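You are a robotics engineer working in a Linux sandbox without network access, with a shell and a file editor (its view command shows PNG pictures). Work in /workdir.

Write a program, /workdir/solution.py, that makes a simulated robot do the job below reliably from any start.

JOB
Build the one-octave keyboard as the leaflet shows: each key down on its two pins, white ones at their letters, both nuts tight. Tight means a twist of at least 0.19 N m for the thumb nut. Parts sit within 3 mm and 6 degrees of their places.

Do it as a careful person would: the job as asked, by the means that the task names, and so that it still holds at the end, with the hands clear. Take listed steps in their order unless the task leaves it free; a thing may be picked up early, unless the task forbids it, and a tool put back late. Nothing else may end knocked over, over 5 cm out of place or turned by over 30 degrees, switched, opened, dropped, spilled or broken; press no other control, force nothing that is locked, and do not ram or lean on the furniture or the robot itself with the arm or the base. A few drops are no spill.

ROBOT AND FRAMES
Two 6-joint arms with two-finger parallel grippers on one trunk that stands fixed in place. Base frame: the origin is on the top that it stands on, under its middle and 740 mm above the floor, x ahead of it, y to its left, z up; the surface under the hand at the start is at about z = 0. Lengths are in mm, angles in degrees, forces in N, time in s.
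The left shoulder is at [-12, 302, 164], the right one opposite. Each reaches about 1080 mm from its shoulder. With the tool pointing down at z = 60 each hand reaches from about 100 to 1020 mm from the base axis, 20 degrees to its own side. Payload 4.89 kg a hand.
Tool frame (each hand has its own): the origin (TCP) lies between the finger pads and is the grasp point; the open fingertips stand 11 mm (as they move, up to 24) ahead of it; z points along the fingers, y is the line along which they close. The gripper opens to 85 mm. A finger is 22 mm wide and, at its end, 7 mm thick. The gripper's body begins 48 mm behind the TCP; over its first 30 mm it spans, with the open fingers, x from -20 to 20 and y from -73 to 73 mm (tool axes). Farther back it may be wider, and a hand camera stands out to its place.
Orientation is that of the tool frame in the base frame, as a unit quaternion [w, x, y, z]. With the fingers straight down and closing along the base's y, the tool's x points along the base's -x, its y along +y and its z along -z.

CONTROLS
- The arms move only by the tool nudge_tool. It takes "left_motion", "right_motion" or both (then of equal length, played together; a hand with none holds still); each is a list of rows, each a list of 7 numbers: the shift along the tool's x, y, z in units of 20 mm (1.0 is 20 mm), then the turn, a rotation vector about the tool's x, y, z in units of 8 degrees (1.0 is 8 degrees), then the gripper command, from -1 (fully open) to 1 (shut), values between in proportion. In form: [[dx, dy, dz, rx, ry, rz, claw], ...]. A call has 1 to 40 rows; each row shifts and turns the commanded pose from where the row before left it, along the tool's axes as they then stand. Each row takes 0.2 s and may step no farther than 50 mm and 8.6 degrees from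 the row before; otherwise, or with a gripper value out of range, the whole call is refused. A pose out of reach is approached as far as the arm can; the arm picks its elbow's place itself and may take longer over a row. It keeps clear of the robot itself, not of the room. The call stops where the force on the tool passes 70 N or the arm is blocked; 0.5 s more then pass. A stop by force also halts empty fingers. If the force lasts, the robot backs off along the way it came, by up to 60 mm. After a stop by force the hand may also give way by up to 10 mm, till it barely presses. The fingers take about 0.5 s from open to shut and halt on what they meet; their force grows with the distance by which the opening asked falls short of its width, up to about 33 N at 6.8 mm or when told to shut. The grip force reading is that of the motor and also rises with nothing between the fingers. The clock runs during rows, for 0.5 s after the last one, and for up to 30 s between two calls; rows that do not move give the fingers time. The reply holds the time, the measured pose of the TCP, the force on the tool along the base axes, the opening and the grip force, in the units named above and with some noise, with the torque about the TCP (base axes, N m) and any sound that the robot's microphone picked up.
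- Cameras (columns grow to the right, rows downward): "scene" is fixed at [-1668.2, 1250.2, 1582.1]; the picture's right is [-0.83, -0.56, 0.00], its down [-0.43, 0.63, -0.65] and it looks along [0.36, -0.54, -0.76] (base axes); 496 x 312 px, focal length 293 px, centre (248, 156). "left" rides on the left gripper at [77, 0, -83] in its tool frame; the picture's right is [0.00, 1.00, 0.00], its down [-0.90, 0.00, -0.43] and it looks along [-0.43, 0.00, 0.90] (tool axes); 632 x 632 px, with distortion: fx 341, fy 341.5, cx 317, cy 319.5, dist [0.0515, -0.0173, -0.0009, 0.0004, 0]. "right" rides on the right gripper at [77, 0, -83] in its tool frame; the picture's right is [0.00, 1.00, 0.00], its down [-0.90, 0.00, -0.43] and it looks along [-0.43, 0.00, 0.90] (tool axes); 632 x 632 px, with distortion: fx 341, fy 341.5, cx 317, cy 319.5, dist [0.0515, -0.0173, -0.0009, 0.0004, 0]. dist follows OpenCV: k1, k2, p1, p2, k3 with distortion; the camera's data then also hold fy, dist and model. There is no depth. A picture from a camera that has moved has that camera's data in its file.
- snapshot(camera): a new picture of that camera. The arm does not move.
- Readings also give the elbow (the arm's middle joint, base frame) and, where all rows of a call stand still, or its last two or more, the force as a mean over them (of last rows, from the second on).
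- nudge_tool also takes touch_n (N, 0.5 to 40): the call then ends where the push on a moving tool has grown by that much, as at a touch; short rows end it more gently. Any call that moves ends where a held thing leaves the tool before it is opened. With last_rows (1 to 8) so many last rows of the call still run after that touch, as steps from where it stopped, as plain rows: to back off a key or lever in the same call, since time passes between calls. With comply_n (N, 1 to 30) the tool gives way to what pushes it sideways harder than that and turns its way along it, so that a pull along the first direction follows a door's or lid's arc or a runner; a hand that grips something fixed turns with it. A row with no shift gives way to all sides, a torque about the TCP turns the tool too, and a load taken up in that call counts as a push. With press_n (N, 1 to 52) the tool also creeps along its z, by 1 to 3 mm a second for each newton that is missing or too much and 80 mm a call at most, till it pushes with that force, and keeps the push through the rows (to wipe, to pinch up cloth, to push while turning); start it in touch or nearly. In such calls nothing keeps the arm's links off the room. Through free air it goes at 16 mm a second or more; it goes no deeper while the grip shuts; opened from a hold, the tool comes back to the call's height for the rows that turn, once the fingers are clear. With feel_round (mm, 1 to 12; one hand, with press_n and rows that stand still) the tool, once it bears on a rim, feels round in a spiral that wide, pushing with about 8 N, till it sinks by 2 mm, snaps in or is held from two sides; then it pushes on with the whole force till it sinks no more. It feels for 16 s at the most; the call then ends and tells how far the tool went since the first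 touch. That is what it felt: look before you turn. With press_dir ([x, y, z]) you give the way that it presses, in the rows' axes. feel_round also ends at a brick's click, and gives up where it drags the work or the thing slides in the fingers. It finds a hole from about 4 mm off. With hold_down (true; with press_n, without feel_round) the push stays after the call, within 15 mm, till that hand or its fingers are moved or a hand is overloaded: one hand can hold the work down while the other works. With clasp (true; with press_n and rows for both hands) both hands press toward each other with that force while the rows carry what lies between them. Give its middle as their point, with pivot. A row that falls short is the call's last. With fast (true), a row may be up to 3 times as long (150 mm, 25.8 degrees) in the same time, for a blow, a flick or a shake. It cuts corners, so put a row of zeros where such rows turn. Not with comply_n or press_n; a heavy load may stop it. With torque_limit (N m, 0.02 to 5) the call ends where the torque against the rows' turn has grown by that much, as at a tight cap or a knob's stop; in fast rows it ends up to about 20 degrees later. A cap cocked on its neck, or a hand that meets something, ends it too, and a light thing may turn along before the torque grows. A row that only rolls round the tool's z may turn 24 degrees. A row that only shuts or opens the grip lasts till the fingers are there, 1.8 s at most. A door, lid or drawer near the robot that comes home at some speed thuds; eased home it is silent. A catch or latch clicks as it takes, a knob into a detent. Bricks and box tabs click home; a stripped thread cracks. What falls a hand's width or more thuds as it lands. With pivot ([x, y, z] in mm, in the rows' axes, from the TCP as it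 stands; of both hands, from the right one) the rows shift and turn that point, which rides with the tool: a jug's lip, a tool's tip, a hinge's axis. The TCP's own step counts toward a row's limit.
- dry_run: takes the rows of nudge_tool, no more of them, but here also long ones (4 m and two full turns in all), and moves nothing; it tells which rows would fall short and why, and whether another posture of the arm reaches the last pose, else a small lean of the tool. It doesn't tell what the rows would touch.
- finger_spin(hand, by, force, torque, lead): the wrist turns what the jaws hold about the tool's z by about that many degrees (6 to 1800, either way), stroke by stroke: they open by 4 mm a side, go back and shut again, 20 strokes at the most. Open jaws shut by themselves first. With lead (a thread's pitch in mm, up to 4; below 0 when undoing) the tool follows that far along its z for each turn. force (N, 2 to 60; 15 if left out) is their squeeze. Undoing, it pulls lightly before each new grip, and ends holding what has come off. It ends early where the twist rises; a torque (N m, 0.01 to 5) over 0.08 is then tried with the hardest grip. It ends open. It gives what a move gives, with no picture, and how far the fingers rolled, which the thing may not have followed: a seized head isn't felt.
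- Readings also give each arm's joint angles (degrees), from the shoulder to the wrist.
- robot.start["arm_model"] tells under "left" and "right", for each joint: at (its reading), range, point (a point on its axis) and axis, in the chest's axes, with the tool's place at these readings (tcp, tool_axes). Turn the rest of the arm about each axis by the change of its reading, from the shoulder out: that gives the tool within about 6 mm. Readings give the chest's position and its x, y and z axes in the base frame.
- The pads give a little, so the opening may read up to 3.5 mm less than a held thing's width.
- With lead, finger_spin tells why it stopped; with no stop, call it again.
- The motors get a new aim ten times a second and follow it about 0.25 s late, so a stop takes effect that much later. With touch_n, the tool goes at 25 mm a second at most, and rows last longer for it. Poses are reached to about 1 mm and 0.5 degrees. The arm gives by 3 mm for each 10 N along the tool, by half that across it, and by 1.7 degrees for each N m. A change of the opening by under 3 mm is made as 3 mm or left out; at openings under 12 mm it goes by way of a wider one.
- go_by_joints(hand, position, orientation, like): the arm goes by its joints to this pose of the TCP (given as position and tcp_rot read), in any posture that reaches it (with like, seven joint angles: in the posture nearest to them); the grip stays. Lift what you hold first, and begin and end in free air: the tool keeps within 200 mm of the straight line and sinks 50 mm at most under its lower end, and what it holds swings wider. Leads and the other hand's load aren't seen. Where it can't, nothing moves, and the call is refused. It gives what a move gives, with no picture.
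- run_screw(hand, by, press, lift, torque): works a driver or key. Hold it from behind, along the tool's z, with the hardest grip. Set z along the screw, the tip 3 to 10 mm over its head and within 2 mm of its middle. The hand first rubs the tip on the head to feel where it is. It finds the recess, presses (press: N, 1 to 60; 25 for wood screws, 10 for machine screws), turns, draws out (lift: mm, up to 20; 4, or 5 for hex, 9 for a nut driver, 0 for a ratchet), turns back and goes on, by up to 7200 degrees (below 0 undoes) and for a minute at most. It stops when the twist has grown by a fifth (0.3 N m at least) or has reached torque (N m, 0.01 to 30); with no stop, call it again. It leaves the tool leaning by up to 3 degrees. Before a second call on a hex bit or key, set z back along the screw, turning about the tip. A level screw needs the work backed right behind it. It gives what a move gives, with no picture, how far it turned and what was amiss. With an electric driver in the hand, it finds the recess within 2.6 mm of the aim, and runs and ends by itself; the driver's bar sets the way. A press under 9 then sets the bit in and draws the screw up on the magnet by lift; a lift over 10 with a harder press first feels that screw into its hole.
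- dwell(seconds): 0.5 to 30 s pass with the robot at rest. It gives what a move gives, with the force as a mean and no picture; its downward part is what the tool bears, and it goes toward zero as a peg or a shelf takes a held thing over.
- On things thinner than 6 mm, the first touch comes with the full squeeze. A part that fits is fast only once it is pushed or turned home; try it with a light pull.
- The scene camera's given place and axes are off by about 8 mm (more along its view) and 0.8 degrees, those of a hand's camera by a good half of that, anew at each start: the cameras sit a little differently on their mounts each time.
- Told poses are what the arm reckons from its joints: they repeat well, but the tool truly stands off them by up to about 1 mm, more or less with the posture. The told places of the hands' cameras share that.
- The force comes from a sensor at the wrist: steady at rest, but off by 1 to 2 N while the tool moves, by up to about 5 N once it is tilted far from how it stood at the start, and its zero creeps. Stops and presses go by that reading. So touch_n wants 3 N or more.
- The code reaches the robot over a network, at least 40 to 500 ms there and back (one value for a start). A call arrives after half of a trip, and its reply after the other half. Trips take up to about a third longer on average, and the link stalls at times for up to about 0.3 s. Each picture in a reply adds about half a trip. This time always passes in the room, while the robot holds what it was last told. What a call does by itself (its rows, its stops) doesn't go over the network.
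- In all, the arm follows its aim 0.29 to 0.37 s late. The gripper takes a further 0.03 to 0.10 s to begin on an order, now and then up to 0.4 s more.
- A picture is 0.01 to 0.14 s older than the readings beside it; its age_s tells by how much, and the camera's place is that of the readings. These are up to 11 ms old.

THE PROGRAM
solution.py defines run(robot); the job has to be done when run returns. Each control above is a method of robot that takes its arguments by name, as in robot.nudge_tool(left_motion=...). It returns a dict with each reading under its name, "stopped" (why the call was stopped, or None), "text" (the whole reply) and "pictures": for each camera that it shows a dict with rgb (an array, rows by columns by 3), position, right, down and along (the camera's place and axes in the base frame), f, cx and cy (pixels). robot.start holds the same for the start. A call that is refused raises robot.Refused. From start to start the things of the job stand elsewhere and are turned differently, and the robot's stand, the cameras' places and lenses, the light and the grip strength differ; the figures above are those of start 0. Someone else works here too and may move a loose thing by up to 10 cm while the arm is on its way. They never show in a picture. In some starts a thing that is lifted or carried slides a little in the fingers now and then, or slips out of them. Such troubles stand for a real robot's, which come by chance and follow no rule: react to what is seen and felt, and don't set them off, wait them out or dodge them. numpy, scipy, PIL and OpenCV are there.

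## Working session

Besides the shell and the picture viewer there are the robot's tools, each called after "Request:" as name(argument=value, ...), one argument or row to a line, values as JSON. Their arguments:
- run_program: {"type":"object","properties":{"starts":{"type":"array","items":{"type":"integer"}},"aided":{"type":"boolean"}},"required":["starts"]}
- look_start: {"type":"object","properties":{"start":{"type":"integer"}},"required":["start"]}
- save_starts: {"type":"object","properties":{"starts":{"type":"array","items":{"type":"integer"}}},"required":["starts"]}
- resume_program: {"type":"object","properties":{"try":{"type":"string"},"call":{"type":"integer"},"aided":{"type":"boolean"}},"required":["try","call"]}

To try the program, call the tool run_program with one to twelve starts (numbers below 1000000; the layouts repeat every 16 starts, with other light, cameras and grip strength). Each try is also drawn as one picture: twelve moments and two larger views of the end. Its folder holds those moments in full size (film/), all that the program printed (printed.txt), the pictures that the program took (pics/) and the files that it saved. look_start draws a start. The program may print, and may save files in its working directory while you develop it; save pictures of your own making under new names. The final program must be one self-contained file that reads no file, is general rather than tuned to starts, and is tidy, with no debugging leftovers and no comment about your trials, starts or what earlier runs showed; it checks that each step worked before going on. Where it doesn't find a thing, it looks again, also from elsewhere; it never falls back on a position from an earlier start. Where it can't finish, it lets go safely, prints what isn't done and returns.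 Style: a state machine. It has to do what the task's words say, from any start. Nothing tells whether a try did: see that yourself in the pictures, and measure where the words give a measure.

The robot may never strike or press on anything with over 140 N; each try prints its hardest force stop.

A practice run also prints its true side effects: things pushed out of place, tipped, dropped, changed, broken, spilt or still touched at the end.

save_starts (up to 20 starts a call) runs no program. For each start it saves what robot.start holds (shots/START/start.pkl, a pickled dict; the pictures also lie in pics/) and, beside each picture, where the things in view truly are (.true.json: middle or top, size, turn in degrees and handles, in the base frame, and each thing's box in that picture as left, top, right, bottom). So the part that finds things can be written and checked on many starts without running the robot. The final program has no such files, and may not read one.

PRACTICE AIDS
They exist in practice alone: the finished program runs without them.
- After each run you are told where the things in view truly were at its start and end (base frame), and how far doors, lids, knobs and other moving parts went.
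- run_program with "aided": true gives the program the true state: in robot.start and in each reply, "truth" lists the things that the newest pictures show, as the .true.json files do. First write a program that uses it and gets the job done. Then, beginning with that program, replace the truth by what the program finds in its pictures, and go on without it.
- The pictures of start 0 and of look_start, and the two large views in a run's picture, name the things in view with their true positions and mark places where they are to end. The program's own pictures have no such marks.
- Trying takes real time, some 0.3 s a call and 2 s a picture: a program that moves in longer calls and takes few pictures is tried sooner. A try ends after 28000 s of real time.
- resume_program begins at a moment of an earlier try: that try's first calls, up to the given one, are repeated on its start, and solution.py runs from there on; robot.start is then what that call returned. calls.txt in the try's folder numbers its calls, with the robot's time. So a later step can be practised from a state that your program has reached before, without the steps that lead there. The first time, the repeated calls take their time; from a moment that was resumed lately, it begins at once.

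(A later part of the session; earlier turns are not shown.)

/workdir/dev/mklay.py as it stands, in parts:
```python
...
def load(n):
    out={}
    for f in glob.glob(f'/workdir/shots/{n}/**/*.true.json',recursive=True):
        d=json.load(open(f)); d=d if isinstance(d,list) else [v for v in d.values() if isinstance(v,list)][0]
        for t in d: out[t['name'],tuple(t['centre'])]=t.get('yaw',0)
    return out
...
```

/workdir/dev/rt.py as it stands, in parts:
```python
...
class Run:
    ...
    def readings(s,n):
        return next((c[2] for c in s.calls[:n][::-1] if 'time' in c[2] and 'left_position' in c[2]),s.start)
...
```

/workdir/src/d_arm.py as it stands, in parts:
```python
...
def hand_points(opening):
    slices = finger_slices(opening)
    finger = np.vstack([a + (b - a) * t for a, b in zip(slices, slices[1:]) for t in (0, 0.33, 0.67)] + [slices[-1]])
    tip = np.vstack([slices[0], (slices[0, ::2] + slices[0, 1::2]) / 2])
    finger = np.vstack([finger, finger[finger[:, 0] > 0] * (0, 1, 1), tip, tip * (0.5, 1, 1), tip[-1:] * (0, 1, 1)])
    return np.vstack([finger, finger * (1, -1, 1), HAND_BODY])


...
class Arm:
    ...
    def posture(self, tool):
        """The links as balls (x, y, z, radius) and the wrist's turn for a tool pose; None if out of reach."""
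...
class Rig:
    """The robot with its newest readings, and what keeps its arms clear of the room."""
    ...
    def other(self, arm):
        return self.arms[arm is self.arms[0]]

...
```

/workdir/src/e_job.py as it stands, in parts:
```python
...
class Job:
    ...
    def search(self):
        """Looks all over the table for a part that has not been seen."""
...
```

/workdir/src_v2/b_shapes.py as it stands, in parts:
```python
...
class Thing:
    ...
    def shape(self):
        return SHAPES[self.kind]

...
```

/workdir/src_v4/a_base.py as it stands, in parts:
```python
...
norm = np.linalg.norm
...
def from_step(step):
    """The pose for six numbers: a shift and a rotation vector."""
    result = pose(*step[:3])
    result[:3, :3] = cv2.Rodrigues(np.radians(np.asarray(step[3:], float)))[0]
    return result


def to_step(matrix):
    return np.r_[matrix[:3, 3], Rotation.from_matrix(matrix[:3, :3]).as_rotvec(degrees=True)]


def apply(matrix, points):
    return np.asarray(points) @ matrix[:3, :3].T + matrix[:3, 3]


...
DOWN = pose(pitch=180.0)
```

```bash
cd /workdir && cat > dev/t27.py <<'E'
exec(open('/workdir/dev/ds.py').read())
rows=[]
def parts(rig,arm,T):
    p=arm.posture(T)
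    if p is None: return None
    balls=p[0]; pts=apply(T,hand_points(30)); o=rig.other(arm); ob=o.posture(o.tool)[0]
    g=lambda A,B:(norm(A[:,None,:3]-B[:,:3],axis=2)-B[:,3]-(A[:,3:] if A.shape[1]>3 else 0)).min()
    return np.array([g(pts,balls[:13]),g(balls[-7:],balls[:11]),g(pts,ob),g(balls,ob),g(pts,rig.MAST),g(balls,rig.MAST)])
seen=set()
for name in ['017_start108','017_start111','017_start102','017_start110','016_start11']:
    r=Run(name)
    for i,c in enumerate(r.calls):
        if c[0]!='dry_run': continue
        class R: start={**r.start,**r.readings(i+1)}
        rig=Rig(R); h=list(c[1])[0].split('_')[0]; arm=[a for a in rig.arms if a.name==h][0]; T=arm.tool; P=[]
        for row in c[1][h+'_motion']: T=T@from_step(np.array(row[:6])*(20,20,20,8,8,8)); P.append(T)
        m=re.search(r'short: row ([\d, ]+) \(row \d+: (.*?); short by (\S+) mm',c[2]['text'])
        bad=[int(x)-1 for x in m[1].split(',')] if m else []
        for j,T in enumerate(P):
            key=(h,tuple(to_step(T@DOWN).round(-1)))
            if key in seen or (bad and j>bad[0]): continue
            seen.add(key); g=parts(rig,arm,T)
            if g is not None: rows.append((bool(bad) and j==bad[0],m[2][19:] if bad and j==bad[0] else '',m and m[3],h,to_step(T@DOWN),g))
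pickle.dump(rows,open('/tmp/rows.pkl','wb'))
ok=np.array([r[5] for r in rows if not r[0]]); print('hand-own wrist-own hand-other links-other hand-mast links-mast'); print(len(ok),np.sort(ok,axis=0)[[0,1,2,4,8,16]].round())
for r in rows:
    if r[0]: print(r[1],r[2],r[3],r[4].round(),r[5].round())
E
python3 dev/t27.py | sed 's/  */ /g' | cut -c1-130 | awk 'NR<9 || NR%3==0' | head -70; sed -n 183p <(python3 -c "
import pickle
s,c=pickle.load(open('runs/017_start102/calls.pkl','rb'))
for x in c: print(x[2].get('text','')[-400:].replace('\n',' | '))")
```

```text
hand-own wrist-own hand-other links-other hand-mast links-mast
2885 [[12. 13. -3. -8. 5. -8.]
 [16. 15. -1. 2. 9. 3.]
 [17. 16. 0. 3. 9. 4.]
 [17. 18. 1. 6. 11. 10.]
 [19. 52. 7. 9. 12. 22.]
 [22. 56. 14. 20. 14. 32.]]
the robot's body 95.0 right [ 75. -285. 29. -19. -19. -88.] [ 22. 10. 383. 358. 115. 115.]
the robot's body 28.0 right [ 80. -286. 130. -25. -14. -118.] [ 9. 42. 381. 368. 172. 163.]
the other arm 132.0 left [ 92. -254. 138. -16. 3. 155.] [437. 309. -38. -71. 142. 80.]
the robot's body 25.0 right [ 75. -285. 130. -19. -19. -88.] [ 22. 55. 376. 348. 119. 117.]
the other arm 43.0 left [ 135. -178. 158. -16. 2. 166.] [417. 286. -7. 1. 109. 111.]
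the other arm 43.0 left [ 128. -180. 156. 0. 0. -25.] [383. 295. -9. 6. 93. 126.]
the other arm 35.0 left [ 187. -294. 188. 0. -0. 40.] [419. 351. -17. 4. 256. 52.]
the robot's body 58.0 right [ 113. -294. 135. -23. -15. -111.] [ 22. 57. 385. 374. 190. 180.]
the robot's body 22.0 right [ 98. -293. 155. -17. 18. 83.] [ 22. 61. 407. 362. 165. 147.]
the other arm 26.0 left [ 118. -212. 165. -12. 22. 59.] [412. 271. -24. 17. 138. 139.]
the other arm 16.0 left [ 155. -194. 174. -12. -22. -59.] [383. 262. 3. 28. 85. 84.]
the robot's body 102.0 right [ 75. -285. 29. -19. 19. 89.] [ -2. 10. 411. 358. 142. 115.]
the robot's body 100.0 right [ 73. -285. 30. -19. 19. 89.] [ -3. 12. 411. 357. 141. 114.]
the other arm 25.0 left [ 122. -176. 185. -28. 6. 154.] [412. 278. -3. 9. 84. 63.]
the other arm 18.0 left [ 155. -196. 177. -13. -22. -59.] [384. 263. 2. 26. 86. 85.]
the robot's body 112.0 right [ 80. -286. 29. -25. -15. -118.] [ 12. 12. 388. 375. 151. 161.]
the other arm 38.0 left [ 143. -233. 158. -27. -10. -136.] [422. 293. -19. 7. 181. 107.]
the other arm 38.0 right [ 92. 151. 156. -0. 0. 36.] [361. 282. 9. 17. 49. 100.]
the robot's body 17.0 right [ 75. 171. 147. 7. -21. 38.] [382. 261. 8. 36. 18. 20.]
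the other arm 17.0 right [128. 169. 163. 9. -23. 41.] [374. 257. 11. 35. 54. 41.]
the other arm 6.0 right [ 57. 166. 161. -0. 0. 35.] [372. 288. -1. -7. 36. 87.]
the other arm 36.0 right [115. 158. 161. -0. 0. 28.] [370. 286. 2. 20. 68. 121.]
the other arm 19.0 right [116. 151. 147. 3. -10. 35.] [365. 268. 15. 37. 48. 76.]
the other arm 31.0 right [119. 154. 145. 0. -0. 28.] [367. 281. 10. 24. 68. 121.]
the other arm 83.0 right [ 116. 204. 139. -14. -6. -137.] [393. 319. -34. -31. 151. 79.]
the other arm 14.0 right [ 21. 148. 132. 0. 0. -146.] [386. 276. 0. 17. 30. 54.]
the robot's body 5.0 right [ 53. 141. 137. 15. 4. -152.] [389. 264. 24. 47. 22. 26.]
the other arm 30.0 right [115. 150. 145. 0. -0. 28.] [365. 280. 12. 25. 63. 115.]
the other arm 38.0 right [124. 167. 162. 3. -10. 35.] [373. 277. -2. 20. 64. 93.]
the other arm 13.0 right [ 150. 151. 156. -0. -0. -170.] [399. 285. 21. 41. 121. 143.]
the other arm 8.0 right [121. 166. 162. 9. -23. 41.] [371. 256. 15. 38. 47. 34.]
the other arm 84.0 right [ 116. 207. 139. -14. -5. -137.] [393. 320. -36. -33. 152. 78.]
the other arm 34.0 right [118. 157. 146. 0. 0. 28.] [369. 282. 7. 22. 70. 122.]
the robot's body 16.0 right [ 43. 144. 138. 15. 4. -152.] [392. 265. 19. 48. 20. 23.]
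the other arm 33.0 right [124. 161. 148. 3. -10. 35.] [371. 272. 6. 29. 60. 88.]
the other arm 43.0 right [ 150. 185. 146. 0. 0. -138.] [400. 295. -6. 9. 149. 115.]
the other arm 43.0 right [ 138. 180. 160. -0. -0. -138.] [396. 296. -13. 10. 137. 126.]
the other arm 43.0 right [ 78. 167. 141. 11. 4. 38.] [360. 269. 9. 28. 48. 97.]
the other arm 43.0 right [ 146. 181. 147. -14. -5. -137.] [389. 313. -4. 6. 158. 93.]
the other arm 39.0 right [132. 169. 146. 0. 0. 42.] [366. 288. -2. 16. 94. 130.]
the other arm 41.0 right [ 138. 174. 146. -0. 0. -138.] [395. 290. -4. 13. 134. 125.]
the other arm 127.0 right [ 4. 189. 27. -0. -0. 40.] [394. 280. 27. 10. 38. 57.]
the other arm 127.0 right [ 23. 205. 28. 4. -12. 40.] [407. 273. 25. 35. 47. 39.]
the robot's body 17.0 right [ 34. 164. 143. 4. -11. 37.] [378. 272. 16. 34. 5. 31.]
the robot's body 43.0 right [ 65. 184. 141. 7. -22. 37.] [392. 265. -1. 31. 26. 24.]
the other arm 6.0 right [ 38. 161. 138. -0. -0. 38.] [369. 282. 8. 2. 21. 71.]
the other arm 7.0 right [ 50. 176. 148. 3. -10. 36.] [383. 277. -2. 16. 22. 49.]
the other arm 22.0 right [102. 150. 171. -0. 0. 23.] [372. 285. 8. 20. 52. 107.]
the robot's body 10.0 right [ 91. 173. 145. 8. -23. 39.] [380. 258. 8. 37. 29. 23.]
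the other arm 43.0 right [117. 180. 147. 8. -23. 39.] [383. 260. 3. 27. 51. 43.]
the other arm 18.0 right [-17. 176. 180. -0. 0. 39.] [379. 298. 11. -7. 26. 41.]
the other arm 42.0 right [113. 179. 147. 8. -23. 39.] [383. 260. 4. 28. 48. 40.]
the other arm 30.0 right [117. 152. 151. -1. 7. 22.] [368. 289. 13. 26. 72. 131.]
the other arm 23.0 right [ 114. 149. 150. 0. -0. -141.] [382. 280. 12. 26. 100. 114.]
0, 0.001, 1.0, 0.0] | right_force: [0.5, -0.1, -0.2] | right_ft_torque: [0.01, 0.07, 0.01] | right_gripper_width: 30.1 | right_gripper_force: 0.1 | right_joint angles: [-22.8, -16.7, 0.0, 80.9, 64.1, 90.0, -22.8] | right_elbow: [-50.0, -365.9, 571.0] | left joints allow a turn about the tool's z of: [130.0, -210.0] | chest position: [0.2, 0.1, 164.1] | chest axes: [[1.0, 0.0, 0.0], [0.0, 1.0, 0.0], [0.0, 0.0, 1.0]]
```

```bash
cd /workdir; ls; wc -l src/*.py dev/*.py; cat src/a_base.py
```

```text
dev
log.txt
pics
runs
shots
solution.py
src
src_v1
src_v2
src_v3
src_v4
start0
v
    55 src/a_base.py
   236 src/b_shapes.py
   436 src/c_vision.py
   310 src/d_arm.py
   624 src/e_job.py
    52 dev/ba1.py
    42 dev/base.py
    22 dev/ds.py
    29 dev/e1.py
    19 dev/e2.py
    23 dev/e3.py
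    41 dev/e4.py
    27 dev/e5.py
    56 dev/geo.py
    78 dev/hook.py
    17 dev/m1.py
    25 dev/m2.py
    32 dev/m3.py
    45 dev/m4.py
     7 dev/m5.py
    22 dev/mklay.py
    70 dev/mock.py
    37 dev/rt.py
    12 dev/show.py
    17 dev/t1.py
     6 dev/t10.py
    18 dev/t11.py
    18 dev/t12.py
    13 dev/t13.py
    13 dev/t14.py
    28 dev/t15.py
    11 dev/t16.py
     7 dev/t17.py
    21 dev/t18.py
    26 dev/t19.py
    18 dev/t2.py
    14 dev/t20.py
    12 dev/t21.py
     7 dev/t22.py
     9 dev/t23.py
    17 dev/t24.py
     9 dev/t25.py
    15 dev/t26.py
    27 dev/t27.py
    15 dev/t3.py
    11 dev/t4.py
     5 dev/t5.py
     6 dev/t6.py
     9 dev/t7.py
    11 dev/t8.py
    24 dev/t9.py
    19 dev/vt.py
    29 dev/x1.py
    55 dev/x_data.py
  2807 total
"""Builds the one-octave keyboard in the leaflet's order.

Lengths are in mm, angles in degrees, poses are 4 x 4 matrices in the base frame.
Parts are found by fitting the edges of their shapes to the hand cameras' pictures.
"""
import itertools
from functools import lru_cache

import cv2
import numpy as np
from scipy.ndimage import median_filter
from scipy.spatial.transform import Rotation

# ---------------------------------------------------------------- poses

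inv = np.linalg.inv
norm = np.linalg.norm


def pose(x=0.0, y=0.0, z=0.0, yaw=0.0, pitch=0.0, roll=0.0):
    (cy, cp, cr), (sy, sp, sr) = (f(np.radians([yaw, pitch, roll])) for f in (np.cos, np.sin))
    return np.array([[cy * cp, cy * sp * sr - sy * cr, cy * sp * cr + sy * sr, x],
                     [sy * cp, sy * sp * sr + cy * cr, sy * sp * cr - cy * sr, y],
                     [-sp, cp * sr, cp * cr, z],
                     [0.0, 0.0, 0.0, 1.0]])


def from_step(step):
    """The pose for six numbers: a shift and a rotation vector."""
    result = pose(*step[:3])
    result[:3, :3] = cv2.Rodrigues(np.radians(np.asarray(step[3:], float)))[0]
    return result


def to_step(matrix):
    return np.r_[matrix[:3, 3], Rotation.from_matrix(matrix[:3, :3]).as_rotvec(degrees=True)]


def apply(matrix, points):
    return np.asarray(points) @ matrix[:3, :3].T + matrix[:3, 3]


def wrap(angle):
    return (angle + 180.0) % 360.0 - 180.0


def yaw_of(matrix):
    return np.degrees(np.arctan2(-matrix[0, 1], matrix[1, 1]))


def apart(a, b):
    return norm(a[:3, 3] - b[:3, 3])


DOWN = pose(pitch=180.0)
```

```bash
cd /workdir; cat src/b_shapes.py; cat src/d_arm.py
```

```text
# ---------------------------------------------------------------- shapes
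# A shape's x runs along its length (a key's toward its tail), its origin lies on its underside.
# An edge's tone weighs the logarithms of red, green and blue so that its inside comes out higher.

ANY, PALE, WHITER = (0, 0, 0), (0, 0, 1), (-1, 0, 1)
GREEN, RED, DARK = (-1, 1, 0), (1, -1, 0), (-1, 0, 0)


def edge_point(x, y, z, outward, tone, foot=None, flare=0.0):
    """A point on an edge of a level face: its place, the foot of the wall under it, two normals and its tone."""
    foot = (x + flare * outward[0], y + flare * outward[1], z if foot is None else foot)
    return (x, y, z), foot, (*outward, 0), (0, 0, 1), tone


def line(start, end, z, *look):
    """Edge points with the inside on their left."""
    length = norm(np.subtract(end, start))
    dx, dy = np.subtract(end, start) / length
    return np.array([edge_point(x, y, z, (dy, -dx), *look) for x, y in np.linspace(start, end, 2 + max(4, int(length / 5)))[1:-1]])


def ring(x, y, z, radius, *look):
    angles = np.linspace(0, 2 * np.pi, max(12, int(2 * radius)), endpoint=False)
    return np.array([edge_point(x + radius * c, y + radius * s, z, (c, s), *look) for c, s in zip(np.cos(angles), np.sin(angles))])


def sides(x0, x1, y0, y1, *look):
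    return [line((x0, y0), (x1, y0), *look), line((x1, y1), (x0, y1), *look)]


def ends(x0, x1, y0, y1, *look):
    return [line((x0, y1), (x0, y0), *look), line((x1, y0), (x1, y1), *look)]


def outline(*args):
    return sides(*args) + ends(*args)


def placed_edges(edges, place):
    return [np.hstack([apply(place, edge[:, :2]), edge[:, 2:4] @ place[:3, :3].T, edge[:, 4:]]) for edge in edges]


def placed_boxes(boxes, place):
    """Boxes after a move that turns them by right angles."""
    corners = apply(place, boxes.reshape(-1, 3, 2).transpose(0, 2, 1))
    return np.sort(corners, axis=1).transpose(0, 2, 1).reshape(-1, 6)


def box_gaps(boxes, points):
    """The distances of points from some boxes, below zero inside them."""
    beyond = np.maximum(boxes[:, ::2] - points[:, None], points[:, None] - boxes[:, 1::2])
    return (norm(beyond.clip(0), axis=2) + beyond.max(2).clip(max=0)).min(1)


class Shape:
    """Boxes (x0, x1, y0, y1, z0, z1) that fill a thing, the edges that it shows, and the dark spots on its top."""

    def __init__(self, kind, boxes, edges, spots=(), width=0.0, height=0.0, tones=(), marks=()):
        self.kind, self.boxes, self.edges, self.spots = kind, np.array(boxes, float), edges, np.array(spots, float)
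        self.width, self.height = width, height     # where the fingers take it
        self.tones, self.marks = tones, marks     # of its boxes; round marks (roll, middle, radius) on all its faces
        self.opening = round(width + (13 if kind == "nut" else 9))
        self.roll, self.turn = 0, np.eye(4)     # how it lies, and the move from upright to that
        self.points, self.feet, self.outward, self.face, self.tone = np.vstack(edges).transpose(1, 0, 2)
        self.edge = np.repeat(np.arange(len(edges)), [len(edge) for edge in edges])
        self.crosswise = abs(self.outward[:, 0]) > 0.6
        self.low, self.high = self.boxes[:, ::2].min(0), self.boxes[:, 1::2].max(0)
        self.middle = (self.low + self.high) / 2
        self.hull = np.array([(x, y, z) for x0, x1, y0, y1, z0, z1 in self.boxes
                              for x in np.linspace(x0, x1, 2 + int((x1 - x0) / 25))
                              for y in (y0, y1) for z in (z0, z1)])


NOTES = tuple("CDEFGAB")
KEYS = (*NOTES, "sharp")
HEAD_Y = {note: (3 - i) * 23.5 for i, note in enumerate(NOTES)}
TAIL_Y = dict(zip(NOTES, (75.2, 47.0, 18.8, 5.04, -21.82, -48.68, -75.54)))
SHARP_Y = (61.1, 32.9, -8.39, -35.25, -62.11)
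DISC_HUE = dict(zip(NOTES, (0, 27, 52, 140, 215, 275, 330)))
DISC_X, WHITE_PIN_X, SHARP_PIN_X, STUD_X, STUD_Y, PEG_X = -118.0, -110.0, -68.0, 30.0, 100.0, 105.0
PRESS_AT = {**{note: (-115, 95) for note in NOTES}, "sharp": (-60, 95),
            "felt rail": (-75, 75), "stop rail": (-75, 75), "nut": (0,)}
BOARD_Z, KEY_Z, PIN_Z, POST_Z, STUD_Z, PEG_Z, RAIL_Z = 16.0, 30.0, 56.0, 52.0, 77.0, 36.0, 66.0
LEAFLET_X = 500.0     # the leaflet leans away from here


def key_tail(half):
    return sides(0, 125, -half, half, 16, PALE) + [line((125, -half), (125, half), 16, PALE), ring(0, 0, 16, 2.35, DARK)]


def key_marks(half, front_hole):
    """A key's holes and the lead weights in its tail."""
    return ([(0, (0, 0, 16), 2.35), (180, (0, 0, 0), 2.35), (180, (*front_hole, 0), 2.35)]
            + [(roll, (x, y, 8), 4.4) for x in (92.5, 110.5) for roll, y in ((90, half), (270, -half))])


def white_key(note):
    half, head = 6.45 if note in "CDE" else 6.1, HEAD_Y[note] - TAIL_Y[note]
    right, left = head - 11.15, head + 11.15
    return Shape(
        note, [(-85, 125, -half, half, 0, 16), (-137, -85, right, left, 0, 16),
               (-85, -10, -half, half, 16, 18), (-137, -85, right, left, 16, 18)],
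        sides(-137, -85, right, left, 18, PALE) + sides(-85, -10, -half, half, 18, PALE) + key_tail(half)
        + [line((-10, -half), (-10, half), 18, WHITER), line((-137, left), (-137, right), 18, PALE)],
        [(0, 0, 16)], 2 * half, 16, (ANY, ANY, WHITER, WHITER), key_marks(half, (WHITE_PIN_X, head)))


def sharp_key():
    return Shape(
        "sharp", [(-82, 125, -5.85, 5.85, 0, 16), (-79, -10, -4.8, 4.8, 16, 28.7)],
        sides(-79, -10, -4.6, 4.6, 28.7, DARK, 16, 0.9) + key_tail(5.85)
        + [line((-10, -4.3), (-10, 4.3), 28.7, DARK, 16), line((-78.7, 4.3), (-78.7, -4.3), 28.7, ANY)],
        [(0, 0, 16)], 11.7, 16, (ANY, DARK), key_marks(5.85, (SHARP_PIN_X, 0)))


def any_key():
    """A key of which only the tail has been seen."""
    return Shape("key", [(-83, 125, -6.1, 6.1, 0, 16)], key_tail(6.1), [(0, 0, 16)])


def felt_rail():
    return Shape(
        "felt rail", [(-106, 106, -9, 9, 0, 11), (-86, 86, -9, 9, 11, 14)],
        outline(-86, 86, -8.85, 8.85, 13.5, GREEN) + ends(-106, 106, -9, 9, 11, PALE)
        + [ring(x, 0, 11, 3.6, DARK) for x in (-96, 96)],
        [(96, 0, 11)], 18.0, 14, (ANY, GREEN), [(roll, (x, 0, z), 3.6) for x in (-96, 96) for roll, z in ((0, 11), (180, 0))])


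def stop_rail():
    return Shape(
        "stop rail", [(-114, 114, -11, 11, 0, 14)],
        outline(-114, 114, -11, 11, 14, RED, 0) + [ring(x, 0, 14, 3.65, DARK) for x in (-100, 100)],
        [(100, 0, 14)], 22.0, 14, (RED,), [(roll, (x, 0, z), 3.65) for x in (-100, 100) for roll, z in ((0, 14), (180, 0))])


def thumb_nut():
    return Shape("nut", [(-12, 12, -12, 12, 0, 13)],
                 np.array_split(ring(0, 0, 13, 12.7, ANY), 4) + [ring(0, 0, 13, 3.1, DARK)], [(0, 0, 13)], 25.1, 13)


def key_frame():
    pins = [(WHITE_PIN_X, y) for y in HEAD_Y.values()] + [(SHARP_PIN_X, y) for y in SHARP_Y]
    boxes = [(-164.3, 134, -117.3, 117.3, 0, BOARD_Z), (-2.6, 2.6, -87.6, 87.6, BOARD_Z, KEY_Z),
             (-1.8, 1.8, -78, 78, KEY_Z, PIN_Z)] + [(x - 1.8, x + 1.8, y - 1.8, y + 1.8, 20, 38) for x, y in pins]
    edges = outline(*boxes[0][:4], BOARD_Z, ANY, 0) + outline(*boxes[1][:4], KEY_Z, PALE, BOARD_Z)
    edges += [ring(-151, y, BOARD_Z, 8, ANY) for y in HEAD_Y.values()]
    edges += [ring(x, y, 19.6, 6.05, GREEN, BOARD_Z) for x, y in pins]
    for side in (-1, 1):
        post = (14.1, 45.9, *sorted((88.3 * side, 114 * side)))
        edges += outline(*post, POST_Z, ANY)
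        boxes += [(*post, BOARD_Z, POST_Z),
                  (STUD_X - 3, STUD_X + 3, STUD_Y * side - 3, STUD_Y * side + 3, POST_Z, STUD_Z),
                  (PEG_X - 3, PEG_X + 3, 96 * side - 3, 96 * side + 3, BOARD_Z, PEG_Z)]
    return Shape("frame", boxes, edges, [(*pins[i], 20) for i in (1, 5, 9)])


SHAPES = {shape.kind: shape for shape in (*map(white_key, NOTES), any_key(), sharp_key(), felt_rail(), stop_rail(),
                                          thumb_nut(), key_frame())}


def assembly(seats):
    """The shape of the frame with the parts of these seats on it."""
    boxes, edges = list(SHAPES["frame"].boxes), list(SHAPES["frame"].edges)
    for seat in seats:
        boxes += list(placed_boxes(seat.shape.boxes, seat.pose))
        edges += placed_edges(seat.shape.edges, seat.pose)
    return Shape("frame", boxes, edges)


@lru_cache(maxsize=None)
def all_round(kind):
    """The shape of a key or rail with the edges of all four of its long faces."""
    shape, edges = SHAPES[kind], []
    for roll in (0, 90, 180, 270):
        turn = pose(roll=roll)
        boxes = placed_boxes(shape.boxes, turn)
        face = [ring(*apply(turn, middle), radius, DARK) for at, middle, radius in shape.marks if at == roll]
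        for (x0, x1, y0, y1, bottom, top), tone in zip(boxes, shape.tones):
            alike = boxes[[other == tone for other in shape.tones]]
            for edge in outline(x0, x1, y0, y1, top, tone, bottom if tone == RED else top):
                step = edge[:, 2] - (0, 0, 0.5)
                shown = (box_gaps(alike, edge[:, 0] + step) > 0) & (box_gaps(boxes, edge[:, 0] - step) > 0)
                face += [edge[shown]] if shown.any() else []
        edges += placed_edges(face, inv(turn))
    return Shape(kind, shape.boxes, edges)


@lru_cache(maxsize=None)
def rolled(kind, roll):
    """The shape of a key or rail that has rolled about its length by a multiple of 90 degrees."""
    upright = SHAPES[kind]
    if roll == 0:
        return upright
    width, height = (upright.width, upright.height)[::1 if roll == 180 else -1]
    turn = pose(z=height / 2, roll=roll) @ pose(z=-upright.height / 2)
    shape = Shape(kind, placed_boxes(upright.boxes, turn), placed_edges(all_round(kind).edges, turn), (), width, height)
    shape.roll, shape.turn = roll, turn
    return shape


class Thing:
    def __init__(self, shape, place, aloft=False):
        self.shape, self.pose = shape, place
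        self.aloft = aloft     # off the table, so that what lies behind it may be paler than it

    @property
    def kind(self):
        return self.shape.kind

    @property
    def middle(self):
        return apply(self.pose, self.shape.middle)

    @property
    def astray(self):
        """Whether it lies otherwise than upright on the table."""
        return self.shape.roll != 0 or self.pose[2, 3] > 0.5 or self.pose[2, 2] < 0.9999

    def gaps(self, points):
        return box_gaps(self.shape.boxes, apply(inv(self.pose), points))


def fingertip(opening):
    """How far the fingertips stand ahead of the TCP."""
    return np.sqrt(57.5 ** 2 - (opening / 2 - 5.5) ** 2) - 33.0


@lru_cache(maxsize=None)
def finger_slices(opening):
    """Cross sections of the finger on the tool's +y side, four corners each, from its tip up."""
    half, tip = opening / 2, fingertip(opening)
    slices = [(tip, 11, half, half + 7.5), (tip - 18, 11, half, half + 9), (tip - 37, 12, half, half + 17),
              (tip - 42, 19, half + 1, half + 22), (tip - 51, 20, half + 2, half + 32),
              (-48, 12, 10, max(52, half + 32)), (-48.1, 11, 0, max(52, half + 32)), (-66, 30, 0, max(63, half + 32))]
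    return np.array([[(x, y, z) for x in (-wide, wide) for y in (inner, outer)] for z, wide, inner, outer in slices])

# ---------------------------------------------------------------- arms

CARRY_Z = 105.0      # hands and loads travel with their lowest point this high, over the studs and nuts
LOOK_OPENING = 30.0
HAND_BODY = np.array([(x, y, z) for x, wide, z in ((100, 30, -62), (100, 30, -115), (-68, 30, -62), (-68, 30, -115),
                                                   (0, 63, -110)) for y in (-wide, wide)])


class Trouble(Exception):
    """A step did not work as meant."""


@lru_cache(maxsize=None)
def hand_points(opening):
    slices = finger_slices(opening)
    finger = np.vstack([a + (b - a) * t for a, b in zip(slices, slices[1:]) for t in (0, 0.33, 0.67)] + [slices[-1]])
    tip = np.vstack([slices[0], (slices[0, ::2] + slices[0, 1::2]) / 2])
    finger = np.vstack([finger, finger[finger[:, 0] > 0] * (0, 1, 1), tip, tip * (0.5, 1, 1), tip[-1:] * (0, 1, 1)])
    return np.vstack([finger, finger * (1, -1, 1), HAND_BODY])


def raised(place, by):
    return pose(z=by) @ place


class Arm:
    def __init__(self, rig, name):
        self.rig, self.name = rig, name
        self.side = 1 if name == "left" else -1
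        self.base = np.add(rig.readings["arm_model"][name]["point"][0], rig.readings["chest position"])
        self.mount = np.eye(4)
        self.opening = min(self.width, 85.0)
        self.aim = self.tool     # the commanded pose, as far as it is known
        self.load = None     # the held thing, with its pose in the tool frame

    @property
    def tool(self):
        w, x, y, z = self.rig.readings[self.name + "_tcp_rot"]
        result = pose(*self.rig.readings[self.name + "_position"])
        result[:3, :3] = Rotation.from_quat([x, y, z, w]).as_matrix()
        return result

    @property
    def width(self):
        return self.rig.readings[self.name + "_gripper_width"]

    def posture(self, tool):
        """The links as balls (x, y, z, radius) and the wrist's turn for a tool pose; None if out of reach."""
        wrist = apply(tool, (0, 0, -242))
        out = (wrist - self.base)[:2]
        if norm(out) < 160:
            return None
        heading = np.arctan2(out[1], out[0]) + self.side * np.arcsin(134 / norm(out))
        radial, up = np.array([np.cos(heading), np.sin(heading), 0]), np.array([0, 0, 1.0])
        inward = self.side * np.array([radial[1], -radial[0], 0])
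        ahead = self.side * np.cross(inward, tool[:3, 2])
        if norm(ahead) < 0.35:     # the wrist would flip
            return None
        ahead /= norm(ahead)
        forearm_end = wrist - 100 * ahead - 127 * inward
        reach = np.array([radial, up]) @ (forearm_end - self.base)
        span = norm(reach)
        if not 150 < span < 800:
            return None
        rise = np.arctan2(reach[1], reach[0]) + np.arccos((425 ** 2 + span ** 2 - 392 ** 2) / (2 * 425 * span))
        elbow = self.base + 425 * (np.cos(rise) * radial + np.sin(rise) * up)
        shoulder = self.base + 138 * inward
        links = [(self.base - 130 * up, self.base, 75, 3), (self.base, shoulder, 62, 3),
                 (shoulder, elbow + 138 * inward, 58, 7), (elbow + 7 * inward, elbow, 88, 1),
                 (elbow, forearm_end, 50, 6), (forearm_end, forearm_end, 69, 1), (forearm_end, wrist, 45, 3),
                 (wrist, apply(tool, (0, 0, -110)), 50, 3)]
        balls = np.array([(*(a + (b - a) * i / max(count - 1, 1)), radius) for a, b, radius, count in links
                          for i in range(count)])
        roll = np.degrees(np.arctan2(np.cross(ahead, tool[:3, 0]) @ tool[:3, 2], -ahead @ tool[:3, 0]))
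        return balls, np.degrees(heading), roll

    def points(self, tool, load=None):
        """Points on the hand and its load."""
        local = hand_points(round(load.shape.width if load else self.opening))
        return apply(tool, np.vstack([local, apply(load.pose, load.shape.hull)]) if load else local)

    def lifted(self, tool, load=None):
        """This pose, raised as far as needed for travel."""
        return raised(tool, max(0.0, CARRY_Z - self.points(tool, load)[:, 2].min()))

    @property
    def claw(self):
        return float(np.clip(1 - self.opening / 42.5, -1, 1))

    def row(self, here, there):
        return [*map(float, to_step(inv(here) @ there) / (20, 20, 20, 8, 8, 8)), self.claw]

    def rows(self, path, step):
        """Rows of nudge_tool through the poses of a path; None in it stands for a short halt."""
        rows, here = [], self.aim
        for goal in path:
            if goal is None:
                rows += [self.row(here, here)] * 2
                continue
            whole = to_step(inv(here) @ goal)
            count = int(max(norm(whole[:3]) / step, norm(whole[3:]) / 8.4)) + 1
            poses = [here @ from_step(whole * i / count) for i in range(count + 1)]
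            rows += [self.row(*pair) for pair in zip(poses, poses[1:])]
            here = goal
        return rows

    def nudge(self, rows, **options):
        return self.rig.call("nudge_tool", **{self.name + "_motion": rows}, **options)["stopped"]

    def move(self, *path, step=None, **options):
        """Follows a path. Returns False if a touch that was asked for ended it."""
        rows = self.rows(path, step or (36.0 if self.load else 48.0))
        for first in range(0, len(rows), 40):
            stopped = self.nudge(rows[first:first + 40], **options)
            if stopped or (self.load and not self.holds()):
                log("stopped:", stopped)
                self.aim = self.tool
                if "touch_n" in options and self.holds() == bool(self.load):
                    return False
                raise Trouble(f"the {self.name} arm was stopped or has lost its load")
        goal = [goal for goal in path if goal is not None][-1]
        miss = to_step(inv(goal) @ self.tool)
        short = norm(miss[:3]) > 6 or norm(miss[3:]) > 3
        self.aim = goal @ from_step(miss * (1 if short else 0.5))
        if short:
            raise Trouble(f"the {self.name} arm fell short")
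        return True

    def rub(self, shifts, force, **options):
        """Presses along the tool while it makes these shifts across it."""
        stopped = self.nudge([[x / 20, y / 20, 0, 0, 0, 0, self.claw] for x, y in shifts], press_n=force, **options)
        log("rub", stopped, self.tool[:3, 3], self.rig.readings["text"][-200:] if options else "")
        self.aim = self.tool

    def back_off(self, distance):
        self.move(self.aim @ pose(z=-distance), step=20)

    def settle(self, goal):
        """Comes down onto a pose as closely as the joints allow."""
        for _ in range(3):
            self.move(raised(goal, 5), goal)
            miss = to_step(inv(goal) @ self.tool)
            log("  miss", miss)
            if norm(miss[:2]) < 0.55 and norm(miss[3:]) < 0.3:
                return

    def set_opening(self, opening):
        self.opening = opening
        self.nudge([self.row(self.aim, self.aim)])

    def holds(self):
        return self.load is not None and -4 < self.width - self.load.shape.width < 3

    def grasp(self, shape, grip):
        self.set_opening(0)
        self.load = Thing(shape, inv(grip))
        log("width", self.width)
        if not self.holds():
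            self.let_go()
            raise Trouble("the fingers did not close on the part")

    def let_go(self):
        load, self.load = self.load, None
        self.set_opening(load.shape.opening)

    @property
    def carried(self):
        return Thing(self.load.shape, self.tool @ self.load.pose, aloft=True)

    def see_load(self, view, others):
        """Brings the load's place in the fingers up to date. Returns how well it shows."""
        held = self.carried
        quality = find_in_hand(view, held, others)
        if quality > 0.5:
            self.load.pose = inv(view.tool) @ held.pose
        return quality

    def can_follow(self, path):
        """Asks the robot whether it reaches all of a path."""
        poses = [goal for goal in path if goal is not None]
        poses = [self.aim] + poses[::-1][::1 + len(poses) // 40][::-1]
        try:
            reply = self.rig.robot.dry_run(**{self.name + "_motion": [self.row(*pair) for pair in zip(poses, poses[1:])]})
        except self.rig.robot.Refused:
            return False
        if "short" in reply["text"]: log("dry", len(poses), reply["text"][:300])
        return "short" not in reply["text"]

    def look(self):
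        picture = self.rig.robot.snapshot(camera=self.name)["pictures"][self.name]
        return View(picture, self.tool, self.width, self.mount)


class Rig:
    """The robot with its newest readings, and what keeps its arms clear of the room."""

    MAST = np.array([(-60, 0, z, 65) for z in range(0, 800, 80)] + [(0, 0, 20, 55)], float)

    def __init__(self, robot):
        self.robot, self.readings = robot, robot.start
        self.arms = [Arm(self, "right"), Arm(self, "left")]
        # How far the table is known to reach to each side; a wall may stand just beyond.
        self.edge = {arm.side: max(abs(arm.base[1]) + 160, *(arm.side * balls[:, 1] + balls[:, 3] + 10))
                     for arm in self.arms for balls in [arm.posture(arm.tool)[0][6:]]}

    def call(self, control, **arguments):
        self.readings = getattr(self.robot, control)(**arguments)
        return self.readings

    def other(self, arm):
        return self.arms[arm is self.arms[0]]

    @staticmethod
    def parking(arm):
        return pose(arm.base[0] + 355, arm.base[1] + 6 * arm.side, 500) @ DOWN

    def gaps(self, arm, tool, load=None, idle=None):
        """Two clearances of a tool pose: from walls and the arm's limits, and from the robot and the leaflet."""
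        posture = arm.posture(tool)
        if posture is None:
            return -100.0, -100.0
        balls, _, roll = posture
        points = arm.points(tool, load)
        body = np.vstack([balls[6:], np.c_[points, np.zeros(len(points))]])
        walls = min((edge + 16 - side * body[:, 1] - body[:, 3]).min() for side, edge in self.edge.items())
        other = self.other(arm)
        near = np.vstack([self.MAST, balls[:10], other.posture(self.parking(other) if idle is None else idle)[0]])
        robot = (norm(points[:, None] - near[:, :3], axis=2) - near[:, 3]).min()
        leaflet = np.maximum(0.79 * (LEAFLET_X + 0.78 * points[:, 2] - points[:, 0]), points[:, 2] - 270).min()
        table = (balls[10:, 2] - balls[10:, 3]).min() - 40
        return min(walls, table, 3 * (174 - abs(roll)), leaflet + 50), min(robot, leaflet)

    def strain(self, arm, tool, load=None, idle=None):
        """Zero for a pose that is well clear, over 1000 for one that must not be taken."""
        hard, soft = self.gaps(arm, tool, load, idle)
        return 1000 * max(0, 6 - hard) + max(0, 25 - hard) + 0.05 * max(0, 20 - soft) ** 2

    def route(self, arm, start, goal, load=None, idle=None):
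        """The easiest way between two poses at travel height, and its strain."""
        postures = [arm.posture(end) for end in (start, goal)]
        if None in postures:
            return [goal], np.inf
        yaw = yaw_of(start)
        turn = sum(postures[1][1:]) - sum(postures[0][1:])
        turn += wrap(yaw_of(goal) - yaw - turn)
        lean, last_lean = (pose(yaw=-yaw_of(end)) @ pose(*-end[:3, 3]) @ end for end in (start, goal))
        tilt = to_step(inv(lean) @ last_lean)

        def through(*corners):
            path, strain = [], 0.0
            for a, b in zip(corners, corners[1:]):
                count = int(max(norm(b[:3] - a[:3]) / 45, abs(b[3] - a[3]) * (abs(turn) + norm(tilt)) / 8)) + 1
                for x, y, z, share in np.linspace(a, b, count + 1)[1:]:
                    path.append(pose(x, y, z, yaw + share * turn) @ lean @ from_step(share * tilt))
                    strain += self.strain(arm, path[-1], load, idle) + 1
                    if strain > best[1]:
                        return best
                path.append(None)
            return path[:-1], strain

        first, last = np.r_[start[:3, 3], 0], np.r_[goal[:3, 3], 1]
        best = None, np.inf
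        best = through(first, last)
        if best[1] > len(best[0]) + 10:
            for x, y, (a, b) in itertools.product((340, 410, 270, 480), np.linspace(first[1], last[1], 3),
                                                  ((0, 1), (0, 0), (1, 1), (0.5, 0.5))):
                via = x, y, (first[2] + last[2]) / 2
                best = through(first, np.r_[via, a], *([np.r_[via, b]] if a != b else []), last)
        return best

    def way(self, arm, here, goal, load=None, idle=None):
        """The path of an arm between two poses: up to travel height, across, and down."""
        start, over = (arm.lifted(end, load) for end in (here, goal))
        path, strain = self.route(arm, start, over, load, idle)
        if strain > 1000 + 3 * self.strain(arm, start, load, idle):
            raise Trouble(f"the {arm.name} arm has no free way")
        up = [start, None] if apart(start, here) > 3 else []
        return up + path + ([None, goal] if apart(over, goal) > 0.1 else [])

    def park(self, arm):
        spot = self.parking(arm)
        if apart(arm.tool, spot) > 10:
            here = arm.lifted(arm.tool, arm.load)
            high = raised(here, max(0.0, 330 - here[2, 3])) if here[0, 3] > 480 else here
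            if apart(high, arm.tool) > 3:
                arm.move(high)
            arm.move(*self.way(arm, arm.aim, spot, arm.load, self.other(arm).tool))

    def travel(self, arm, goal):
        self.park(self.other(arm))
        arm.move(*self.way(arm, arm.aim, goal, arm.load))

    def look_around(self, x, y, z, offsets=((0, 0),), arms=None):
        """Pictures from some offsets round this place, or round the nearest one that a hand comes to with ease."""
        best, least, x = None, np.inf, np.clip(x, 150, LEAFLET_X - 50)
        shifts = sorted(itertools.product(range(-100, 101, 25), range(-250, 251, 25)), key=norm)
        for (dx, dy), arm in itertools.product(shifts, arms or self.arms):
            tools = [pose(x + dx + ahead, y + dy + left, z) @ DOWN for ahead, left in offsets]
            cost = 0.5 * np.hypot(dx, dy) + 0.05 * norm((x, y, z) - arm.base) + 0.04 * apart(arm.tool, tools[0])
            if cost < least:
                cost += max(self.strain(arm, tool) for tool in tools)
            if cost < least:
                best, least = (arm, tools), cost
        arm, tools = best
        arm.opening, views = LOOK_OPENING, []
        for tool in tools:
            self.travel(arm, tool)
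            views.append(arm.look())
        return views
```

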